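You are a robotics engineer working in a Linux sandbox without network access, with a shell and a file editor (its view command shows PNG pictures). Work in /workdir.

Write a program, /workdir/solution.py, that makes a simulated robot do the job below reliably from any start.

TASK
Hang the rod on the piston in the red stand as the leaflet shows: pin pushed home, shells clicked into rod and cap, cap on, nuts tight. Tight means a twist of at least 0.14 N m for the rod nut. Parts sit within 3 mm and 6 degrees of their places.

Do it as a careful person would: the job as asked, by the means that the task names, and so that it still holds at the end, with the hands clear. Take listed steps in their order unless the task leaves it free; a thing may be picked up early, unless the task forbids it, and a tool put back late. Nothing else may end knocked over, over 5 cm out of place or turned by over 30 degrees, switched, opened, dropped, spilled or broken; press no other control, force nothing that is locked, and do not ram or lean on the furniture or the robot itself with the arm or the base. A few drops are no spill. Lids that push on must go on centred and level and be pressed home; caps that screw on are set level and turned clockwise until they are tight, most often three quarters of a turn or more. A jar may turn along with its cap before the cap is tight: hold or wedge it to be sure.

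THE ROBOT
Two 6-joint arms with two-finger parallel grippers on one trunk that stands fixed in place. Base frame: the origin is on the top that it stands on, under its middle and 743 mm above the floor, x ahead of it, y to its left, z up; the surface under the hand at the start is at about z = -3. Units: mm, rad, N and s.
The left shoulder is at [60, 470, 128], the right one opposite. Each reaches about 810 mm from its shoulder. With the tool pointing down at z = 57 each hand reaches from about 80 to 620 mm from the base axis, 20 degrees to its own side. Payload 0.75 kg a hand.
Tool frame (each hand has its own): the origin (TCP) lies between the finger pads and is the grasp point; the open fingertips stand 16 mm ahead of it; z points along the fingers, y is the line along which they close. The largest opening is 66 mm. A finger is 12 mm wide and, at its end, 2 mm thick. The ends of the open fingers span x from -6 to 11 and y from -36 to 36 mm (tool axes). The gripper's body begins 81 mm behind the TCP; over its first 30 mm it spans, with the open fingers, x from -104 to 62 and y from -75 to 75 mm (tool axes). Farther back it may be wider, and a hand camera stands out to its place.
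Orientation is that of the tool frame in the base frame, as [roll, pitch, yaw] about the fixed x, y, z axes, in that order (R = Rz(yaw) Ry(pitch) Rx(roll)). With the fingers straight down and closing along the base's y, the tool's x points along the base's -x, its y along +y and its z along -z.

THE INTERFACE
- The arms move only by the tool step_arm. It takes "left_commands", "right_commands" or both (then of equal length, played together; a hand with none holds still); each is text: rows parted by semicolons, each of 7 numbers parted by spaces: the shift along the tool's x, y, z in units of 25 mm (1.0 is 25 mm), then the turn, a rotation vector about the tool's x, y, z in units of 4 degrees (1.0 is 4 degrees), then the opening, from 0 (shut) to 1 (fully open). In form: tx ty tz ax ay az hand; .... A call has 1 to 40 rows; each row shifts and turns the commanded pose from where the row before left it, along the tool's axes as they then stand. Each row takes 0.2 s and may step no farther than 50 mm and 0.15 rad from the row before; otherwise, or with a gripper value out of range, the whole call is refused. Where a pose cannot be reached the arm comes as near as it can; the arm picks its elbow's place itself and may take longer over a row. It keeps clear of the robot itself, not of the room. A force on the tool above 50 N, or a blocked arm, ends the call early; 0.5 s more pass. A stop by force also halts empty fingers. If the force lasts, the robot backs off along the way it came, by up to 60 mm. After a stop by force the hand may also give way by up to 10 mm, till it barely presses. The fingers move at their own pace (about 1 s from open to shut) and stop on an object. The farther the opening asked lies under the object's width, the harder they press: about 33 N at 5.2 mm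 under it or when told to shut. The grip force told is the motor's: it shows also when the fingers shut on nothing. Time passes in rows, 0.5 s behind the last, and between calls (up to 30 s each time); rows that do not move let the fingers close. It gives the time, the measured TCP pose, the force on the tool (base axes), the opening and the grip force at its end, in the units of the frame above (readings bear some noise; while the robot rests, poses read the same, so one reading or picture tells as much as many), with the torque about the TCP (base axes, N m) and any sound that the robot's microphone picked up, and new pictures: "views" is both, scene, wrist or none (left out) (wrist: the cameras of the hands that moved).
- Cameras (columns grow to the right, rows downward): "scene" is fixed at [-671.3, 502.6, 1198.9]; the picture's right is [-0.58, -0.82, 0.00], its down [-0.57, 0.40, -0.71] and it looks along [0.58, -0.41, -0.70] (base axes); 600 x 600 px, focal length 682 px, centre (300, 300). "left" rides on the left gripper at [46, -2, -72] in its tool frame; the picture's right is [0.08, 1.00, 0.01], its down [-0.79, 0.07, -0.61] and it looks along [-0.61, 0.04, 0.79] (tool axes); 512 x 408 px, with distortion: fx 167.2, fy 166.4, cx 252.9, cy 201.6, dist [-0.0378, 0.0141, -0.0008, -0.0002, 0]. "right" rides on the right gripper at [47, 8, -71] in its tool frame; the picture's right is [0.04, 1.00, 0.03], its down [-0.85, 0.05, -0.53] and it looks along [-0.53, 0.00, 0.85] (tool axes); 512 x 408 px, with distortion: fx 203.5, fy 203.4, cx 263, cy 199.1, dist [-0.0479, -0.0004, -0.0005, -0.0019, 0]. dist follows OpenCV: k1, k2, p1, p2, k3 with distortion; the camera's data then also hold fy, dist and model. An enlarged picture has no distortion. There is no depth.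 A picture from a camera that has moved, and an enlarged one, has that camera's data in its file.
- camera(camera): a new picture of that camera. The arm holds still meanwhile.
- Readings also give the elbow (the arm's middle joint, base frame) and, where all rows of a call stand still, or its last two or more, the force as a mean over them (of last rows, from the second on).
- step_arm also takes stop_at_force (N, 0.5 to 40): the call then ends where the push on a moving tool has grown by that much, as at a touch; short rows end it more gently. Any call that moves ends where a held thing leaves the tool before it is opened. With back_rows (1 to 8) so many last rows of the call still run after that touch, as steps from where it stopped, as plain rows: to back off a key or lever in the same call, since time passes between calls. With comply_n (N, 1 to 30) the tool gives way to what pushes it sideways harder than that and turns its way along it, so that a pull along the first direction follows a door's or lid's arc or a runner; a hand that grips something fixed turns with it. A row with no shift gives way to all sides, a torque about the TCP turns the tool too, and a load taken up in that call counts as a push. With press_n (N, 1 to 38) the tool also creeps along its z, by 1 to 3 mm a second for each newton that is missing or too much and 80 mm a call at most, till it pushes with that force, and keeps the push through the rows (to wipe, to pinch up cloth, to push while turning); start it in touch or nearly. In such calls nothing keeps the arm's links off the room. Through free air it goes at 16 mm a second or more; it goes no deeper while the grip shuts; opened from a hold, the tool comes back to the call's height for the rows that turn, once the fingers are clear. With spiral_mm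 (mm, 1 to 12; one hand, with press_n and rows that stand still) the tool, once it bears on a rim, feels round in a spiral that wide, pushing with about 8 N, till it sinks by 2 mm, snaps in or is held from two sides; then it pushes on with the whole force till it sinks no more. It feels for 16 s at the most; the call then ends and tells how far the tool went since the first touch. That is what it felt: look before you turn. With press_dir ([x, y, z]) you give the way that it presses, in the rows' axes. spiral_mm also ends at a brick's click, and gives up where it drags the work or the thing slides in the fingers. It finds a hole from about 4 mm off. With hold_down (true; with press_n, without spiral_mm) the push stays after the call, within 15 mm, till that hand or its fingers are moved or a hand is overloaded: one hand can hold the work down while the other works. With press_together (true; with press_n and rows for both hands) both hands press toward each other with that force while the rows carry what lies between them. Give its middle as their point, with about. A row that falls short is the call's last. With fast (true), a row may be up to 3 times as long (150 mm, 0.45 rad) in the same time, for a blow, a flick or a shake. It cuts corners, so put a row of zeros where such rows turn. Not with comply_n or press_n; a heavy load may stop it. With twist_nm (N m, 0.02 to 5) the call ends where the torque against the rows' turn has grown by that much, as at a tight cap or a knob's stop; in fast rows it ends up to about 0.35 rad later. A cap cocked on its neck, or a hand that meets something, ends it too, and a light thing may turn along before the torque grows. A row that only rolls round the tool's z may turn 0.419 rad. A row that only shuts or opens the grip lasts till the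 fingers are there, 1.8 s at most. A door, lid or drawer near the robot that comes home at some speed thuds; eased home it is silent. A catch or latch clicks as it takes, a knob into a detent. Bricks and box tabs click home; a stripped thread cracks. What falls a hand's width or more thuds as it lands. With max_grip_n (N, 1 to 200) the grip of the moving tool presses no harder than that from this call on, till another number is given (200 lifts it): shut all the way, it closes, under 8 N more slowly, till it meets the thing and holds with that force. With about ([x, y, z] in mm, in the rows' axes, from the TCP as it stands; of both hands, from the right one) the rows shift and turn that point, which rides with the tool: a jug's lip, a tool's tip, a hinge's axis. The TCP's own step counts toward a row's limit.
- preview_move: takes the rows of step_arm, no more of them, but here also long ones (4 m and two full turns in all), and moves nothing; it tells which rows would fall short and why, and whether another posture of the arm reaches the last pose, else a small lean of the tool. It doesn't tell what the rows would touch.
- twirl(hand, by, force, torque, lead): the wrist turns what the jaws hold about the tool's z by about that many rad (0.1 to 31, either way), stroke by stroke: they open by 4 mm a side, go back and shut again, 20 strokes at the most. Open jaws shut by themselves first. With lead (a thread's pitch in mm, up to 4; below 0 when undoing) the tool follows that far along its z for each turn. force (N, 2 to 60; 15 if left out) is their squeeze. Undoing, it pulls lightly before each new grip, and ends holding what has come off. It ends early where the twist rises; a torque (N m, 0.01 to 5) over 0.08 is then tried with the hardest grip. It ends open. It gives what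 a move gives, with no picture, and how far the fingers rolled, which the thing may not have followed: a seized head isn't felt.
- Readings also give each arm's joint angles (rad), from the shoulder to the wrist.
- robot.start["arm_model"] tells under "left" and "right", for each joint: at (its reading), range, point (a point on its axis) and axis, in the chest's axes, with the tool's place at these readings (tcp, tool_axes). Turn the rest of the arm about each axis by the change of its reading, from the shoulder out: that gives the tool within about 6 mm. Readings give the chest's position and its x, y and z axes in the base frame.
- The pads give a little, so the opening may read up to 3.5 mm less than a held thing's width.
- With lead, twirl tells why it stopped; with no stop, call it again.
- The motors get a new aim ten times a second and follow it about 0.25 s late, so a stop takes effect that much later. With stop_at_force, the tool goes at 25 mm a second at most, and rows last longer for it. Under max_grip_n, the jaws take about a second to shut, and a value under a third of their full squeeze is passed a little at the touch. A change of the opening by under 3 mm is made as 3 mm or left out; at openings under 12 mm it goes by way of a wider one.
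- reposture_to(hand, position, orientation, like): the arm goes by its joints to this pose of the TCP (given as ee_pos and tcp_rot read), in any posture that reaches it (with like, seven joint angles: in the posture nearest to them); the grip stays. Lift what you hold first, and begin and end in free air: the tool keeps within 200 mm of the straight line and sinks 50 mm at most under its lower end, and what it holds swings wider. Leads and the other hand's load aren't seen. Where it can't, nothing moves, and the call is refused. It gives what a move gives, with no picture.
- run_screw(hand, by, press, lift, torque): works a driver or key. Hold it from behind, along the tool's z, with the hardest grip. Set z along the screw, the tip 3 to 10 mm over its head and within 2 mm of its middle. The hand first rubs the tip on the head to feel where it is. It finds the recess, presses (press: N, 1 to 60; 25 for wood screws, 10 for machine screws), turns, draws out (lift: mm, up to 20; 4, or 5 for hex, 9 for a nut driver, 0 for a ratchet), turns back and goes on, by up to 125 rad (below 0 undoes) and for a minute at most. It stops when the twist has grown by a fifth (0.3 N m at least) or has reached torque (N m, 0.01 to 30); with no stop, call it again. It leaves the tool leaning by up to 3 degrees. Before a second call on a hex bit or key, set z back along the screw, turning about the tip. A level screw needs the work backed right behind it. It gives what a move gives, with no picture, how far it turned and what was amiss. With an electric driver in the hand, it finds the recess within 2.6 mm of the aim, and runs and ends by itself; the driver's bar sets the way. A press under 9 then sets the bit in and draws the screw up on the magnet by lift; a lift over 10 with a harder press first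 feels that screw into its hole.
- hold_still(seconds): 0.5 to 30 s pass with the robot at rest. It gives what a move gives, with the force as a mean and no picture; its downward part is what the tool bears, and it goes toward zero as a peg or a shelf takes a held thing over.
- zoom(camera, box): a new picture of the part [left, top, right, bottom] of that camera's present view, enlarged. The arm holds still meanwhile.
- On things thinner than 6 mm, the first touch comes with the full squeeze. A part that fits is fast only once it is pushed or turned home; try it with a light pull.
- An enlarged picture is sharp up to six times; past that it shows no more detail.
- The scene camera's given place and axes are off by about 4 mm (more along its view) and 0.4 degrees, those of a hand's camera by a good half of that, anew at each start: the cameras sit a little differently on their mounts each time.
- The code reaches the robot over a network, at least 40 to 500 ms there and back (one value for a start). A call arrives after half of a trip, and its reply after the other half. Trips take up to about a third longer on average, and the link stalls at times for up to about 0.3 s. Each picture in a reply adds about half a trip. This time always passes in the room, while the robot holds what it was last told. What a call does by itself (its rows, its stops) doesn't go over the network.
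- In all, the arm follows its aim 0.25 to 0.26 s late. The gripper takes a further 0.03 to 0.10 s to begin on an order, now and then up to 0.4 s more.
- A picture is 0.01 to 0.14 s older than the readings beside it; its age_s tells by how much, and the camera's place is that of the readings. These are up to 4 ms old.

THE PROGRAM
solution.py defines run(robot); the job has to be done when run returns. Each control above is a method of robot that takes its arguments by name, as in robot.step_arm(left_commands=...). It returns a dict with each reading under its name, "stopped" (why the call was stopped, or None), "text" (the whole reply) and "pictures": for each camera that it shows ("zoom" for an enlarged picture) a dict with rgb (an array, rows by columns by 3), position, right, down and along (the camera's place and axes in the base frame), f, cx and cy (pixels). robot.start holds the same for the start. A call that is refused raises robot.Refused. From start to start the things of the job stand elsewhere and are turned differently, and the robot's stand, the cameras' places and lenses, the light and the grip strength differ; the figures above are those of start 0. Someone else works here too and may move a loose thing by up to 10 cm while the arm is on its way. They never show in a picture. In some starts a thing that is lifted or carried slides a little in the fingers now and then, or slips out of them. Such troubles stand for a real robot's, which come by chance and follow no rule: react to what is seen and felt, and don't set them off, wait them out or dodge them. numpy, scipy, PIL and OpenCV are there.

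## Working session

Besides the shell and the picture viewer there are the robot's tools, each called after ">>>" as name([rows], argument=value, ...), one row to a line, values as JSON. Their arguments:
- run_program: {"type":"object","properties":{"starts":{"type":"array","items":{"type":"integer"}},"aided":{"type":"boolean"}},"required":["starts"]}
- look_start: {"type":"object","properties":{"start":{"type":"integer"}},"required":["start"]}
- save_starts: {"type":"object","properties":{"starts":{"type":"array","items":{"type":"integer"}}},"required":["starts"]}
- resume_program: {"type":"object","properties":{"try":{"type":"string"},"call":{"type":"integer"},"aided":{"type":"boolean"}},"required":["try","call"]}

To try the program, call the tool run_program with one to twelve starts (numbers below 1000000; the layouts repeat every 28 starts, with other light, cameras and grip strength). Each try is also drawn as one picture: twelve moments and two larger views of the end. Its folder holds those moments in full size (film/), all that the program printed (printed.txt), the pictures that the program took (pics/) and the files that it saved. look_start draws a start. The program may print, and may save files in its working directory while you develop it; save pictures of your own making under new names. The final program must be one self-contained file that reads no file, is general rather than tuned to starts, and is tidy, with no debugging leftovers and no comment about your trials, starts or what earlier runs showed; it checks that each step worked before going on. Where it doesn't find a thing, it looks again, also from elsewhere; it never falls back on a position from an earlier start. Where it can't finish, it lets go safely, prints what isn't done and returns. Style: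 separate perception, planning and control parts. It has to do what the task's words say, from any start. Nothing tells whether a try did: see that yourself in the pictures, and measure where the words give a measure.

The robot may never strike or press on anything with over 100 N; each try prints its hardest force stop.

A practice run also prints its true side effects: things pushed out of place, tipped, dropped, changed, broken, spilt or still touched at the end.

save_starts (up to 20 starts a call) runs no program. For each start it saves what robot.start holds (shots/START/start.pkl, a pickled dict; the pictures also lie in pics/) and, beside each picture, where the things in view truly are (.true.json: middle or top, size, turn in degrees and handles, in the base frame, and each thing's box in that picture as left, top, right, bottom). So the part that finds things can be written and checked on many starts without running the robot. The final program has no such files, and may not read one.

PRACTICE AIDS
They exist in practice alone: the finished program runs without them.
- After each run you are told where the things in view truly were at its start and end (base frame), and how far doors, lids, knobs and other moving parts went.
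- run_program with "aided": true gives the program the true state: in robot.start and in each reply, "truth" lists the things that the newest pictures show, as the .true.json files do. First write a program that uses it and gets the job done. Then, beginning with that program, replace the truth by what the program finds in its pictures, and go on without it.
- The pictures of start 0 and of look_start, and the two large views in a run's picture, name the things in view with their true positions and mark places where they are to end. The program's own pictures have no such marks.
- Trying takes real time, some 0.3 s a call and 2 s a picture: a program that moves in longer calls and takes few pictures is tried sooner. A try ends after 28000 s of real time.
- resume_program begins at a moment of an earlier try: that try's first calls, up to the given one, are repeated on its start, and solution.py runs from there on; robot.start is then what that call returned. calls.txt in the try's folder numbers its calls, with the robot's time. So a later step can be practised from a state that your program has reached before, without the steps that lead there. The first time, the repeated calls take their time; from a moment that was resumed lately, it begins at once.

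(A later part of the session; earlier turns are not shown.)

```bash
cd /workdir; wc -l src/* dev/lib.py; ls dev | head -100
```

```text
   106 src/00_head.py
   230 src/10_view.py
   118 src/11_shapes.py
   129 src/12_edges.py
   237 src/13_parts.py
   121 src/14_search.py
    83 src/20_kinematics.py
   101 src/21_calibration.py
   193 src/22_space.py
    77 src/23_grasps.py
   197 src/24_planner.py
   130 src/30_arm.py
   125 src/31_hand.py
   256 src/32_cell.py
   121 src/33_scout.py
   135 src/34_handling.py
    82 src/35_nuts.py
   422 src/36_job.py
  2897 dev/lib.py
  5760 total
__pycache__
build.sh
col0.py
dbg.py
dims.py
dims2.py
e1.py
e10.py
e11.py
e12.py
e13.py
e14.py
e2.py
e3.py
e4.py
e5.py
e6.py
e7.py
e8.py
e9.py
fing.py
kin0.py
last.py
lib.py
lint.py
loc.pkl
loc0.py
models0.py
mont.py
o.sh
ov.py
p.sh
q.sh
rect.py
s.sh
solution_041.py
sub.py
t1.py
t10.py
t11.py
t12.py
t13.py
t14.py
t15.py
t16.py
t17.py
t18.py
t19.py
t2.py
t20.py
t21.py
t22.py
t23.py
t24.py
t25.py
t26.py
t27.py
t28.py
t29.py
t3.py
t30.py
t31.py
t4.py
t5.py
t6.py
t7.py
t8.py
t9.py
tl.py
tr.py
v1.py
```

```bash
cd /workdir; cat src/35_nuts.py
```

```text
class NutRunner:
    """Runs the nuts down their studs with the fingers and tightens them."""

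    STEP = 0.06  # rad by which a nut is turned between two readings of the twist
    FELT, TIGHT, ENOUGH = 0.12, 0.23, 0.29  # N m as read, of which some 0.06 are the wrist's own friction
    GAP = 4.5  # mm between each open finger and the nut; wider fingers would meet the cap

    def __init__(self, hands):
        self.hands, self.cell, self.kit = hands, hands.cell, hands.cell.kit

    def look(self, arm, nut):
        """Measures the rod, and a nut on it. Returns the nut's pose as this hand sees it."""
        rod = self.kit.rod
        views = self.cell.pictures(apply(nut.T, corners((-35, -35, -55), (35, 35, 25))), arm)
        ground = measure(rod, views, rod.T, (0.5, 0.5, 0.2, 0.02, 0.02, 0.06), 1., (0, 0, 0))
        rod.found(ground.T)
        stud = self.kit.stud(np.sign(nut.seat[1, 3]), nut.seat[2, 3] / self.kit.size)
        guess = rod.T @ stud @ turn(2, np.arctan2(nut.seat[1, 0], nut.seat[0, 0]))
        fit = measure(nut, ground.views, guess, (1, 1, 1, 0.01, 0.01, 0.3), 0.15)
        nut.found(fit.T, rod)
        return fit.seen_by(0)

    def height(self, nut):
        """How far a nut stands above the cap."""
        return nut.seat[2, 3] - (ROD_LENGTH + LUG_HEIGHT) * self.kit.size

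    def circle(self, arm, T):
        """Joint readings, a step apart, that turn a gripped nut from pose T on for as long as the arm can."""
        space, hold = self.cell.space(arm, [self.kit.rod, self.kit.cap]), inv(T) @ arm.pose()
        path = [arm.q]
        while len(path) * self.STEP < 5.6:
            q = arm.cal.reading(screwed(T, len(path) * self.STEP) @ hold, np.sign(arm.q[4]), 0.12 if path[3:] else 0.03)
            if q is None or norm(q - path[-1]) > 0.3 or space.clearance(q) < 0:
                break
            path.append(q)
        return path[1:]

    def turn(self, arm, path, rest):
        """Follows a path, bearing lightly on the nut. Returns the twist against the hand at its end."""
        arm.send([command + arm.give(q, -4 * EZ, TIP) for q, command in zip(path, arm.commands(path))], rest)
        return -np.dot(self.cell.link.readings[arm.hand + '_wrist_torque'], arm.kin.fk(arm.q)[:3, 2])

    def stroke(self, arm, nut, T):
        """Turns a nut that is gripped at pose T and lets it go. Returns the greatest twist."""
        rod, width = self.kit.rod, arm.width
        T = frame(rod.T[:3, 2], T[:3, 1], T[:3, 3])
        arm.carry(None)
        nut.found(T, rod)
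        hold, path = inv(arm.pose()) @ T, self.circle(arm, T)
        free = (self.height(nut) - 1) / PITCH * 2 * np.pi / self.STEP
        done, felt, peak = 0, 0., 0.
        while done < len(path) and peak < self.ENOUGH and (arm.width < width + 0.6 or peak < self.FELT):
            ahead = 1 if felt > self.FELT else int(np.clip(free - done, 4, 24))
            felt = self.turn(arm, path[done:done + ahead][::-2][::-1], 4 if ahead == 1 else 0)
            done, peak = done + ahead, max(peak, felt)
            require(arm.width > width - 3, 'the nut has left the fingers')
        nut.found(arm.pose() @ hold, rod)
        self.hands.let_go(arm, 18, self.GAP)
        return peak

    def tighten(self, nut):
        """Turns a nut, stroke by stroke, until it bears on the cap and resists."""
        cell, arms = self.cell, self.cell.arms
        for _ in range(24):
            cell.things()
            plan = self.hands.planner.stroke(arms, nut, [self.kit.rod, self.kit.cap])
            require(plan, 'no hand can turn the nut')
            _, arm, grasp, path, q = plan[0]
            arm.set_fingers(grasp.width + 2 * self.GAP)
            cell.travel(arm, q, 15)
            if len(arms) > 1:
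                arms = [arm]
                cell.take_bearings(arm)
                cell.face(cell.other(arm), [nut, self.kit.rod], nut.middle(), avoid=[T @ grasp.T for T in path[::2]])
            nut.found(path[0], self.kit.rod)
            T = self.look(arm, nut)
            if arm.cal.reading(T @ grasp.T, np.sign(q[4])) is None:
                T = T @ turn(2, -np.pi / 3)
            if self.stroke(arm, nut, self.hands.close_on(arm, nut, T, grasp)) > self.TIGHT:
                self.look(arm, nut)
                return require(self.height(nut) < 1.5, 'the nut jams above the cap')
        raise Failed('the nut does not come tight')
```

```bash
cd /workdir; cat src/00_head.py src/20_kinematics.py src/21_calibration.py
```

```text
"""Hangs a connecting rod on a piston: rod, pin, shells, cap and nuts.

PERCEPTION  locates the cameras on the bench's own speckle and fits edge models of the parts.
PLANNING    holds the arms' kinematics, their calibration, clearances and the choice of grasps.
CONTROL     drives the soft joints and carries out the leaflet's steps, checking each one.

Lengths are in mm and angles in rad. Poses are 4 x 4 matrices in the base frame.
"""
import contextlib
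import copy
import itertools
from collections import namedtuple

import cv2
import numpy as np
from scipy.optimize import least_squares
from scipy.spatial import ConvexHull
from scipy.spatial.distance import cdist
from scipy.spatial.transform import Rotation

HANDS = ('left', 'right')
EX, EY, EZ = np.eye(3)
DEG = np.pi / 180
MAX_WIDTH = 66.5


class Failed(Exception):
    """A step did not work out."""


def require(condition, complaint):
    if not condition:
        raise Failed(complaint)


def rot(axis, angle):
    """Rotation matrix about the x (0), y (1) or z (2) axis."""
    c, s = np.cos(angle), np.sin(angle)
    i, j = (axis + 1) % 3, (axis + 2) % 3
    R = np.eye(3)
    R[i, i], R[i, j], R[j, i], R[j, j] = c, -s, s, c
    return R


def pose(R=None, p=(0, 0, 0)):
    T = np.eye(4)
    if R is not None:
        T[:3, :3] = R
    T[:3, 3] = p
    return T


def shift(p):
    return pose(None, p)


def turn(axis, angle):
    return pose(rot(axis, angle))


def inv(T):
    return pose(T[:3, :3].T, -T[:3, :3].T @ T[:3, 3])


def apply(T, points):
    return np.asarray(points, float) @ T[:3, :3].T + T[:3, 3]


def twist(x):
    """Pose from a shift and a rotation vector."""
    return pose(cv2.Rodrigues(np.array(x[3:6], float))[0], x[:3])


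def untwist(T):
    return np.r_[T[:3, 3], Rotation.from_matrix(T[:3, :3]).as_rotvec()]


def between(A, B, share):
    """The pose part of the way from A to B."""
    return A @ twist(untwist(inv(A) @ B) * share)


def gap(A, B):
    """Distance and angle between two poses."""
    x = untwist(inv(A) @ B)
    return norm(x[:3]), norm(x[3:])


def norm(v):
    return np.linalg.norm(v, axis=-1)


def unit(v):
    v = np.asarray(v, float)
    return v / np.maximum(norm(v), 1e-12)[..., None]


def wrap(angle):
    return (angle + np.pi) % (2 * np.pi) - np.pi


def frame(z, y, p=(0, 0, 0)):
    """Pose with the given z axis and its y axis as near to y as can be."""
    z = unit(z)
    x = unit(np.cross(y, z))
    return pose(np.column_stack([x, np.cross(z, x), z]), p)
# ======================================================================================
# PLANNING
# ======================================================================================

class Kinematics:
    """One arm as its motors know it. The left arm's angles are mirrored to match the right's."""

    FLANGE = np.array([[0, 0, 1], [0, 1, 0], [-1, 0, 0.]])

    def __init__(self, hand, start):
        model = start['arm_model'][hand]
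        points = np.array(model['point'])
        self.hand = hand
        self.sign = np.array([-1, 1, 1, -1, 1, -1.]) if hand == 'left' else np.ones(6)
        self.shoulder = points[1] + start['chest position']
        upper = points[3] - points[1]
        self.upper = norm(upper)
        self.fore = norm(points[5] - points[3])
        self.reach = norm(model['tcp'] - points[5])
        heading = rot(2, model['at'][0] * self.sign[0])[:, 0]
        self.crank = np.arctan2(upper @ heading, upper[2]) - model['at'][1]
        self.low, self.high = np.delete(model['range'], 2, axis=0).T

    def chain(self, q):
        """The tool's pose, and a point on each joint's axis with that axis."""
        R1 = rot(2, q[0])
        elbow = self.shoulder + R1 @ rot(1, q[1] + self.crank)[:, 2] * self.upper
        R3 = R1 @ rot(1, q[1] + q[2] - np.pi / 2)
        wrist = elbow + R3[:, 0] * self.fore
        R4 = R3 @ rot(0, q[3])
        R5 = R4 @ rot(1, q[4])
        T = pose(R5 @ rot(0, q[5]) @ self.FLANGE, wrist + R5[:, 0] * self.reach)
        points = np.array([self.shoulder, self.shoulder, elbow, wrist, wrist, wrist])
        return T, points, np.array([EZ, R1[:, 1], R1[:, 1], R3[:, 0], R4[:, 1], R5[:, 0]])

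    def fk(self, q):
        return self.chain(q)[0]

    def jacobian(self, q, point=(0, 0, 0)):
        T, points, axes = self.chain(q)
        return np.vstack([np.cross(axes, apply(T, point) - points).T, axes.T])

    def gravity(self, q):
        """Rough torques (N m) of the arm's own weight."""
        T, points, axes = self.chain(q)
        links = ((0.79, points[1] + (points[2] - points[1]) * 0.87, 2),
                 (0.73, points[2] + (points[3] - points[2]) * 0.62, 3),
                 (0.95, points[3] + T[:3, 2] * 85 - T[:3, 0] * 8, 6))
        torque = np.zeros(6)
        for mass, centre, n in links:
            lever = (centre - points[:n]) * mass * 9.81e-3
            torque[:n] += lever[:, 0] * axes[:n, 1] - lever[:, 1] * axes[:n, 0]
        return torque

    def ik(self, T, bend=1):
        """Joint angles for a tool pose, with the wrist bent down (1) or up (-1); None when too far."""
        w = T[:3, 3] - self.reach * T[:3, 2] - self.shoulder
        a, b, d = self.upper, self.fore, norm(w)
        if not 60 < d < a + b - 0.5:
            return None
        q1 = np.arctan2(w[1], w[0])
        q2 = (np.arctan2(np.hypot(w[0], w[1]), w[2]) - self.crank
              - np.arccos((a * a + d * d - b * b) / (2 * a * d)))
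        q3 = np.arccos((d * d - a * a - b * b) / (2 * a * b)) + self.crank
        M = bend * (rot(2, q1) @ rot(1, q2 + q3 - np.pi / 2)).T @ T[:3, :3] @ self.FLANGE.T
        return np.array([q1, q2, q3, np.arctan2(M[1, 0], -M[2, 0]),
                         bend * np.arccos(np.clip(bend * M[0, 0], -1, 1)), np.arctan2(M[0, 1], M[0, 2])])

    def within_limits(self, q, margin=0.05):
        return q is not None and bool(np.all((q > self.low + margin) & (q < self.high - margin)))

    def read(self, reply):
        """Joint angles from a reply; the finer position reading sharpens the rounded angles."""
        q = np.delete(reply[self.hand + '_joint angles'], 2) * self.sign
        T, F = self.read_pose(reply), self.fk(q)
        error = np.r_[T[:3, 3] - F[:3, 3], untwist(pose(T[:3, :3] @ F[:3, :3].T))[3:]]
        weight = np.repeat([0.012, 1], 3)
        A = np.vstack([self.jacobian(q) * weight[:, None], np.eye(6)])
        return q + np.linalg.lstsq(A, np.r_[error * weight, np.zeros(6)], rcond=None)[0]

    def read_pose(self, reply):
        R = Rotation.from_euler('xyz', reply[self.hand + '_tcp_rot']).as_matrix()
        return pose(R, reply[self.hand + '_ee_pos'])
class Calibration:
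    """Where an arm's hand and camera truly are for given joint readings, learnt from pictures."""

    SPREAD = np.r_[[0.015] * 3, [0.05] * 3,  # expected sizes of the joints' offsets,
                   [0.003] * 6,  # of their errors in gain,
                   [0.003] * 3, [0.01] * 3,  # of their bending per N m,
                   [2.] * 3, [0.005] * 3,  # of the camera's shift and turn on the hand,
                   [1.] * 3, 0.007, 0.007]  # and of the arm's shift and tilt on the bench
    # Scatter of the joints that the model cannot explain.
    PLAY = np.array([0.0006, 0.0005, 0.0005, 0.001, 0.001, 0.001])

    def __init__(self, kinematics, seat):
        self.kin = kinematics
        self.told_seat = seat
        self.x, self.certainty = np.zeros(len(self.SPREAD)), np.eye(len(self.SPREAD))
        self.mount = np.eye(4)

    def error(self, q, x=None):
        p = (self.x if x is None else x) * self.SPREAD
        return p[:6] + p[6:12] * q + p[12:18] * self.kin.gravity(q)

    def seat(self, x=None):
        """The camera's pose in the tool's frame."""
        return self.told_seat @ twist(((self.x if x is None else x) * self.SPREAD)[18:24])

    def mounting(self, x):
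        """How the whole arm is displaced."""
        foot = shift(self.kin.shoulder * [1, 1, 0])
        return foot @ twist(np.r_[(x * self.SPREAD)[24:], 0]) @ inv(foot)

    def tool(self, q, x=None):
        return (self.mount if x is None else self.mounting(x)) @ self.kin.fk(q + self.error(q, x))

    def chain(self, q):
        """The tool's true pose, and a true point on each joint's axis."""
        T, points, _ = self.kin.chain(q + self.error(q))
        return self.mount @ T, apply(self.mount, points)

    def reading(self, T, bend=1, margin=0.06):
        """The joint readings at which the tool truly has this pose, or None."""
        true = self.kin.ik(inv(self.mount) @ T, bend)
        if not self.kin.within_limits(true, -0.1):
            return None
        q = true - self.error(true - self.x[:6] * self.SPREAD[:6])
        return q if self.kin.within_limits(q, margin) else None

    def camera_misfit(self, q, camera, information):
        """The misfit, as a function of the unknowns, with a camera pose that was found on the bench."""
        axes = (self.kin.fk(q) @ self.told_seat)[:3, :3].T
        J = np.kron(np.eye(2), axes) @ self.kin.jacobian(q, self.told_seat[:3, 3]) * self.PLAY
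        scatter = J @ J.T + 4 * np.linalg.inv(information.T @ information) + np.diag(np.repeat([0.1, 3e-4], 3) ** 2)
        weight = np.linalg.inv(np.linalg.cholesky(scatter))
        return lambda x, remap=np.asarray: weight @ untwist(inv(self.tool(q, x) @ self.seat(x)) @ remap(camera))

    def fingertip_misfit(self, seen):
        """The misfit with the fingertips' place as seen in the camera's own axes."""
        return lambda x: (apply(self.seat(x), seen) - TIP) / 0.2

    def doubts(self, x):
        return self.certainty @ (x - self.x)

    def learn(self, misfit):
        """Takes in one observation. One that is far from all that is known only raises doubts."""
        fit = least_squares(lambda x: np.r_[self.doubts(x), misfit(x)], self.x, method='lm', ftol=1e-4)
        if fit.cost < 40:
            self.x, self.certainty = fit.x, np.linalg.qr(fit.jac, mode='r')
            self.mount = self.mounting(self.x)
        else:
            self.certainty = np.linalg.qr(np.vstack([self.certainty, np.eye(len(self.x))]), mode='r') / np.sqrt(2)


def tie_bench_to_arms(bench, sightings):
    """Shifts, turns and scales the bench map to suit both arms' kinematics, and calibrates them.

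    sightings gives, for each calibration, its (joint readings, located view, information).
    """
    spread = np.array([25, 25, 10, 0.015, 0.015])
    misfits = {c: [c.camera_misfit(q, view.T, information) for q, view, information in rows]
               for c, rows in sightings.items()}

    def remap(g):
        dx, dy, dz, yaw, growth = g * spread
        origin = np.array([200, 0, bench.z])
        return lambda T: (pose(rot(2, yaw), origin + [dx, dy, dz])
                          @ pose(T[:3, :3], (T[:3, 3] - origin) * (1 + growth)))

    def residuals(x):
        rows = [x[:5]]
        for c, own in zip(misfits, np.split(x[5:], len(misfits))):
            rows += [c.doubts(own)] + [misfit(own, remap(x[:5])) for misfit in misfits[c]]
        return np.concatenate(rows)

    start = np.concatenate([np.zeros(5)] + [c.x for c in misfits])
    start = least_squares(residuals, start, method='lm', ftol=1e-2).x
    g = least_squares(residuals, start, loss='soft_l1', f_scale=3, max_nfev=6).x[:5]
    for view in bench.views:
        view.T = remap(g)(view.T)
    bench.z += g[2] * spread[2]
    for c, rows in sightings.items():
        for q, view, information in rows:
            c.learn(c.camera_misfit(q, view.T, information))
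```

```bash
cd /workdir; cat src/22_space.py src/23_grasps.py
```

```text
def block(T, low, high, radius=0.):
    """A box at pose T, widened by a radius round its own z."""
    middle = (np.array(low) + high) / 2
    return np.r_[inv(T @ shift(middle))[:3].ravel(), high - middle, radius]


def part_blocks(part):
    if part.name != 'leaflet':
        return [block(part.T, *box) for box in part.shape.boxes]
    (top, half, height), depth = part.shape.boxes[0, 1], part.shape.high[0]
    sheet = part.T @ turn(1, np.arctan2(top, height))
    return [block(sheet, (-4, -half - 4, 0), (12, half + 4, np.hypot(top, height) + 4)),
            block(part.T, (top / 2, -half, 0), (depth, half, height / 2)),
            block(part.T, (top * 0.8, -half, 0), (depth, half, height * 0.8)), block(part.T, *part.shape.boxes[1])]


def robot_blocks(foot, shoulders):
    """The mast, whose foot has the given pose, and the arms' bases."""
    blocks = [block(foot, (0, 0, -20), (0, 0, 45), 50), block(foot, (-29, -29, 0), (29, 29, 65), 5),
              block(foot, (0, 0, 0), (0, 0, 102), 32), block(foot @ MAST_POSE, (0, 0, 0), (0, 0, 800), 18)]
    for x, y, _ in shoulders:
        at = shift([x, y, 0])
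        blocks += [block(at, (-20, -7, 0), (12, 7, 84), 98), block(at, (0, 0, 0), (0, 0, 97), 92),
                   block(at, (0, 0, 0), (0, 0, 160), 55), block(at, (-200, -105, -20), (105, 105, 12))]
    return blocks


def block_distances(blocks, balls):
    """Clearance between each ball (x, y, z, radius) and each block."""
    frames = blocks[:, :12].reshape(-1, 4)
    d = np.abs(balls[:, :3] @ frames[:, :3].T + frames[:, 3]).reshape(len(balls), -1, 3) - blocks[:, 12:15]

    def join(a, b):
        return np.where((a > 0) & (b > 0), np.sqrt(a * a + b * b), np.maximum(a, b))
    return join(join(d[..., 0], d[..., 1]) - blocks[:, 15], d[..., 2]) - balls[:, 3:]


def ball_clearance(a, b):
    return np.min(cdist(a[:, :3], b[:, :3]) - a[:, 3:] - b[:, 3], initial=1000)


def placed(T, balls):
    return np.column_stack([apply(T, balls[:, :3]), balls[:, 3]])


def finger_balls(width):
    """Points on the fingers' edges, in the tool's frame."""
    z = np.array([15.35, 8, 0, -9, -19, -30, -42, -55])
    xs = [np.interp(z, [-50, -34, 15.35], x) for x in ([-27, -20.5, -1.6], [0, 0, 3.5], [28.5, 19, 8.5])]
    inner, outer = 0.1 * (15.35 - z), np.interp(z, [-55, -33, 15.35], [27.5, 24, 1.5])
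    lines = [(xs[0], inner), (xs[2], inner)] + [(x, outer) for x in xs]
    return np.vstack([np.column_stack([x, side * (width / 2 + y), z, (15.35 - z) / 25])
                      for side in (-1, 1) for x, y in lines])


def hand_balls(seat):
    """The gripper's rail, motor, camera bracket and camera, in the tool's frame."""
    return np.array([(x, y, -88, 20) for x in (-8, 8) for y in np.linspace(-64, 64, 7)]
                    + [(x, y, -99, 16) for x in (-26, 20) for y in (-35, 0, 35)]
                    + [(-22, 0, -115, 31), (0, 0, -118, 30), (-55, 0, -122, 23)]
                    + [(x, y, z, 23) for x, z in ((-78, -121), (-100, -112)) for y in (-9, 9)]
                    + [(*apply(seat, [0, 0, -11]), 16)])


def link_balls(points, T):
    """The wrist, the forearm and the upper arm."""
    shoulder, elbow, wrist = points[1:4]
    runs = ((wrist + T[:3, 2] * 50, wrist, [42] * 3), (wrist * 0.85 + elbow * 0.15, elbow, [38, 38, 32, 32, 32, 36, 50]),
            (elbow * 0.85 + shoulder * 0.15, elbow * 0.4 + shoulder * 0.6, [40] * 4))
    return np.vstack([np.column_stack([np.linspace(a, b, len(radii)), radii]) for a, b, radii in runs])


class Space:
    """What one arm has to keep clear of.

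    Only the fingers and the load may come up to the blocks that are there to be touched.
    """

    SWEEP = np.array([520, 520, 420, 220, 220, 120])  # mm that the hand moves per rad of each joint

    def __init__(self, arm, blocks, touched, balls):
        self.cal, self.kin, self.shunned = arm.cal, arm.kin, arm.shunned
        self.blocks, self.hard, self.balls = np.array(blocks + touched), len(blocks), balls
        self.guarded = np.array(robot_blocks(np.eye(4), [self.kin.shoulder]))
        self.hand, self.fingers, self.tips = hand_balls(arm.cal.seat()), None, None

    def gripping(self, width, load=()):
        """This space for fingers at some width, with the points of a load in the tool's frame."""
        space = copy.copy(self)
        space.fingers = finger_balls(width)
        space.tips = np.vstack([space.fingers, np.pad(np.reshape(load, (-1, 3)), ((0, 0), (0, 1)))])
        return space

    def body(self, q, true=True):
        """Balls that cover the hand, the links, and the fingers with their load."""
        T, points = self.cal.chain(q) if true else self.kin.chain(q)[:2]
        return placed(T, self.hand), link_balls(points, T), placed(T, self.tips if true else self.fingers)

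    def clearance(self, q):
        """The least room round the arm; the robot guards its own body by the uncorrected readings."""
        hand, links, tips = self.body(q)
        own = ball_clearance(np.vstack([hand, tips]), links[3:]) - 10
        return min(block_distances(self.blocks, np.vstack([hand, links[:-2]])).min(),
                   block_distances(self.blocks[:self.hard], tips).min(),
                   3 * block_distances(self.guarded, np.vstack(self.body(q, False)[::2])).min() - 6,
                   ball_clearance(np.vstack([hand, links, tips]), self.balls), 3 * own)

    def strain(self, q):
        """Cost of a posture: near the joints' ends, with a straight wrist, stretched out or unlucky before."""
        room = np.minimum(q - self.kin.low, self.kin.high - q)
        return (np.sum(np.maximum(1 - room / 0.25, 0)) * 2 + np.interp(abs(q[4]), [0.2, 0.25, 0.45], [99, 3, 0])
                + max(0.9 - q[2], 0) * 3 + 0.15 * abs(q[3]) + 0.05 * abs(q[5]) + 0.2 * (q[4] < 0)
                + sum(3 * np.exp(-norm(q - bad) / 0.4) for bad in self.shunned))

    def least_strain(self, T):
        postures = (self.kin.ik(T, bend) for bend in (1, -1))
        return min((self.strain(q) for q in postures if self.kin.within_limits(q)), default=np.inf)

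    def rate(self, poses):
        """Cost of passing through some tool poses in one posture, and the joints at the first."""
        best = np.inf, None
        for bend in (1, -1):
            joints = list(itertools.takewhile(lambda q: q is not None, (self.cal.reading(T, bend) for T in poses)))
            if len(joints) < len(poses) or np.abs(np.diff(joints, axis=0)).max(initial=0) > 0.8:
                continue
            cost = max(self.strain(q) for q in joints)
            if cost < best[0]:
                room = min(self.clearance(q) for q in joints)
                cost += 6 * np.exp(-room / 5) + 0.5 * np.exp(-room / 25) + 5 * max(-room, 0)
                if room > -4 and cost < best[0]:
                    best = cost, joints[0]
        return best

    def route(self, start, goal, margin=22):
        """Corners of a clear path through joint space; it needs less room close to its ends."""
        ends = [(q, self.clearance(q) - 3) for q in (start, goal)]

        def reach(a, b):
            """The farthest clear point on the way from a to b."""
            length, done, last = max(norm((b - a) * self.SWEEP), 1e-6), 0., a
            while True:
                q = b if done >= length else a + (b - a) * done / length
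                spare = self.clearance(q) - min([margin] + [c + 0.1 * norm((q - e) * self.SWEEP) for e, c in ends])
                if spare < 0:
                    return last
                if q is b:
                    return b
                done, last = done + max(spare, 7), q if abs(q[4]) > 0.2 else last

        corners_ = self.connect(start, goal, reach)
        route = [start]
        while len(corners_) > 1:
            skip = next(i for i in range(len(corners_) - 1, 0, -1) if i == 1 or reach(corners_[0], corners_[i]) is corners_[i])
            corners_ = corners_[skip:]
            route.append(corners_[0])
        return route

    def connect(self, start, goal, reach):
        """Grows a tree of clear moves from each end until the two meet."""
        if reach(start, goal) is goal:
            return [start, goal]
        random = np.random.default_rng(1)
        trees = [[start]], [[goal]]
        for attempt in range(240):
            near, far = trees[attempt % 2], trees[1 - attempt % 2]
            if attempt < 6:
                end = near[0][0]
                aim = self.cal.reading(shift(EZ * 50 * (1 + attempt // 2)) @ self.cal.tool(end), np.sign(end[4]))
            else:
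                aim = start + (goal - start) * random.random() - np.array([0, 0.5, 0.1, 0, 0, 0]) * random.random()
                aim = aim + random.standard_normal(6) * (0.1 + attempt / 200)
            if not self.kin.within_limits(aim, 0.1) or abs(aim[4]) < 0.2:
                continue
            grown = []
            for tree in (near, far):
                branch = min(tree, key=lambda path: norm((path[-1] - aim) * self.SWEEP))
                aim = reach(branch[-1], aim)
                grown.append(branch + [aim])
                tree.append(grown[-1])
            if grown[0][-1] is grown[1][-1]:
                path = grown[0] + grown[1][-2::-1]
                return path if path[0] is start else path[::-1]
        raise Failed(f'the {self.kin.hand} arm finds no clear way')


def eased(route):
    """Rows of joint angles along a route, slow at each corner."""
    rows = []
    for a, b in zip(route, route[1:]):
        count = int(max(norm((b - a) * Space.SWEEP) / 34, np.abs(b - a).max() / 0.1)) + 2
        t = np.linspace(0, 1, count + 1)[1:]
        rows += list(a + np.outer(0.35 * t + 0.65 * (1 - np.cos(np.pi * t)) / 2, b - a))
    return rows
Grasp = namedtuple('Grasp', 'T width cost')  # the tool's pose in the part's frame


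def pinches(part, point, approach, closing, width, cost=0.):
    """The two grasps that put the fingertips at a point of a part, given for size 1."""
    return [Grasp(frame(approach, side * closing, np.array(point) * part.size) @ shift(-TIP), width * part.size, cost)
            for side in (1, -1)]


def all_round(part, grasps):
    """The grasps, on every side on which the part is the same."""
    return [grasp._replace(T=twin @ grasp.T) for grasp in grasps for twin in part.twins]


def leaning(axis, degrees):
    """Straight down, but turned about an axis."""
    return rot(axis, degrees * DEG) @ -EZ


def fitting_grasps(part):
    """Grasps with which a part can be put in its place."""
    if part.name == 'rod':
        groups = [pinches(part, (0, 0, 94), leaning(0, lean), EX, 20.8, lean / 40) for lean in (0, 15, 30)]
    elif part.name == 'pin':
        groups = [pinches(part, 4 * leaning(1, -lean) - 9 * EX, leaning(1, -lean), EY, 2 * PIN_RADIUS, lean / 60)
                  for lean in (0, 10, 20, 30)]
    elif part.name == 'shell':
        groups = [pinches(part, (0, 20.5, -7.5), leaning(0, lean), EX, 19, abs(lean) / 20) for lean in (0, 20, -20, 40)]
        groups += [pinches(part, 22.7 * leaning(0, lean), leaning(0, lean), EX, 19, 7 + lean / 10) for lean in (0, 20)]
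    elif part.name == 'cap':
        groups = [pinches(part, -24 * EZ, -leaning(0, lean), EX, 20.9, lean / 30) for lean in (0, 20)]
    else:
        groups = [pinches(part, 5.2 * EZ, leaning(0, lean), EX, 12.3, lean / 3) for lean in (0, 6, 12)]
    return sum(groups, [])


def lifting_grasps(part):
    """Further grasps, good for passing a part to the other hand or for putting it down anew."""
    if part.name == 'rod':
        groups = [pinches(part, (-3, 0, 72), leaning(1, 90 + lean), EY, 25.7, abs(lean) / 30) for lean in (0, 20, -15)]
    elif part.name == 'pin':
        groups = [pinches(part, 4 * leaning(1, lean) + 9 * EX, leaning(1, lean), EY, 2 * PIN_RADIUS, cost)
                  for lean, cost in ((15, 0), (30, 0), (45, 1))]
    elif part.name == 'shell':
        groups = [pinches(part, (x, 0, z), leaning(1, lean), EY, 2 * SHELL_RADIUS, 1.)
                  for lean, x, z in ((0, 0, -7), (45, -3.5, -6), (90, -6, -3), (135, -2, -5.5))]
        groups += [pinches(part, (-2, 0, -21.75), -EX, EZ, 2.6, 2.), pinches(part, (0, 21.5, -4), -EZ, EY, 2.4, 3.)]
    elif part.name == 'cap':
        groups = [pinches(part, (0, 27, -17), leaning(0, lean), EX, 20.7, abs(lean) / 60) for lean in (0, -20, -40, 20)]
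        groups += [pinches(part, (-5, 30 * side, -11.8), -EX, EZ, LUG_HEIGHT, 1.) for side in (1, -1)]
    else:
        groups = [pinches(part, 6.5 * EZ + 2.5 * leaning(1, lean), leaning(1, lean), EY, 14.6, 2.) for lean in (45, 90, 135)]
        groups += [pinches(part, 4.5 * EZ, R @ leaning(0, lean), R[:, 0], 13.8, lean / 30)
                   for lean in (15, 40, 55) for R in (rot(2, angle * DEG) for angle in (0, 15, 30, 45))]
    return sum(groups, [])


def skirt_grasps(piston, width):
    """Grasps of the piston's skirt in which fingers that are so far apart keep clear of its rim and its bosses."""
    fingers = np.vstack([finger_solid(side, width, 1.5).edges[:, 0] for side in (-1, 1)])
    groups = [pinches(piston, R @ (0, 35.5, 59.5), R @ leaning(1, lean), R[:, 1], 6)
              for lean in range(-60, 61, 10) for R in (rot(2, angle * DEG) for angle in range(-24, 25, 8))]
    return [grasp for grasp in sum(groups, []) if not piston.shape.holds(apply(raised(grasp.T, -1.5), fingers)).any()]


def backed(T, distance):
    """A tool pose drawn back along the fingers."""
    return T @ shift(-distance * EZ)


def raised(T, height):
    return shift(height * EZ) @ T


def screwed(T, angle):
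    """A nut's pose after a clockwise turn on its thread."""
    return T @ pose(rot(2, -angle), -angle / (2 * np.pi) * PITCH * EZ)
```

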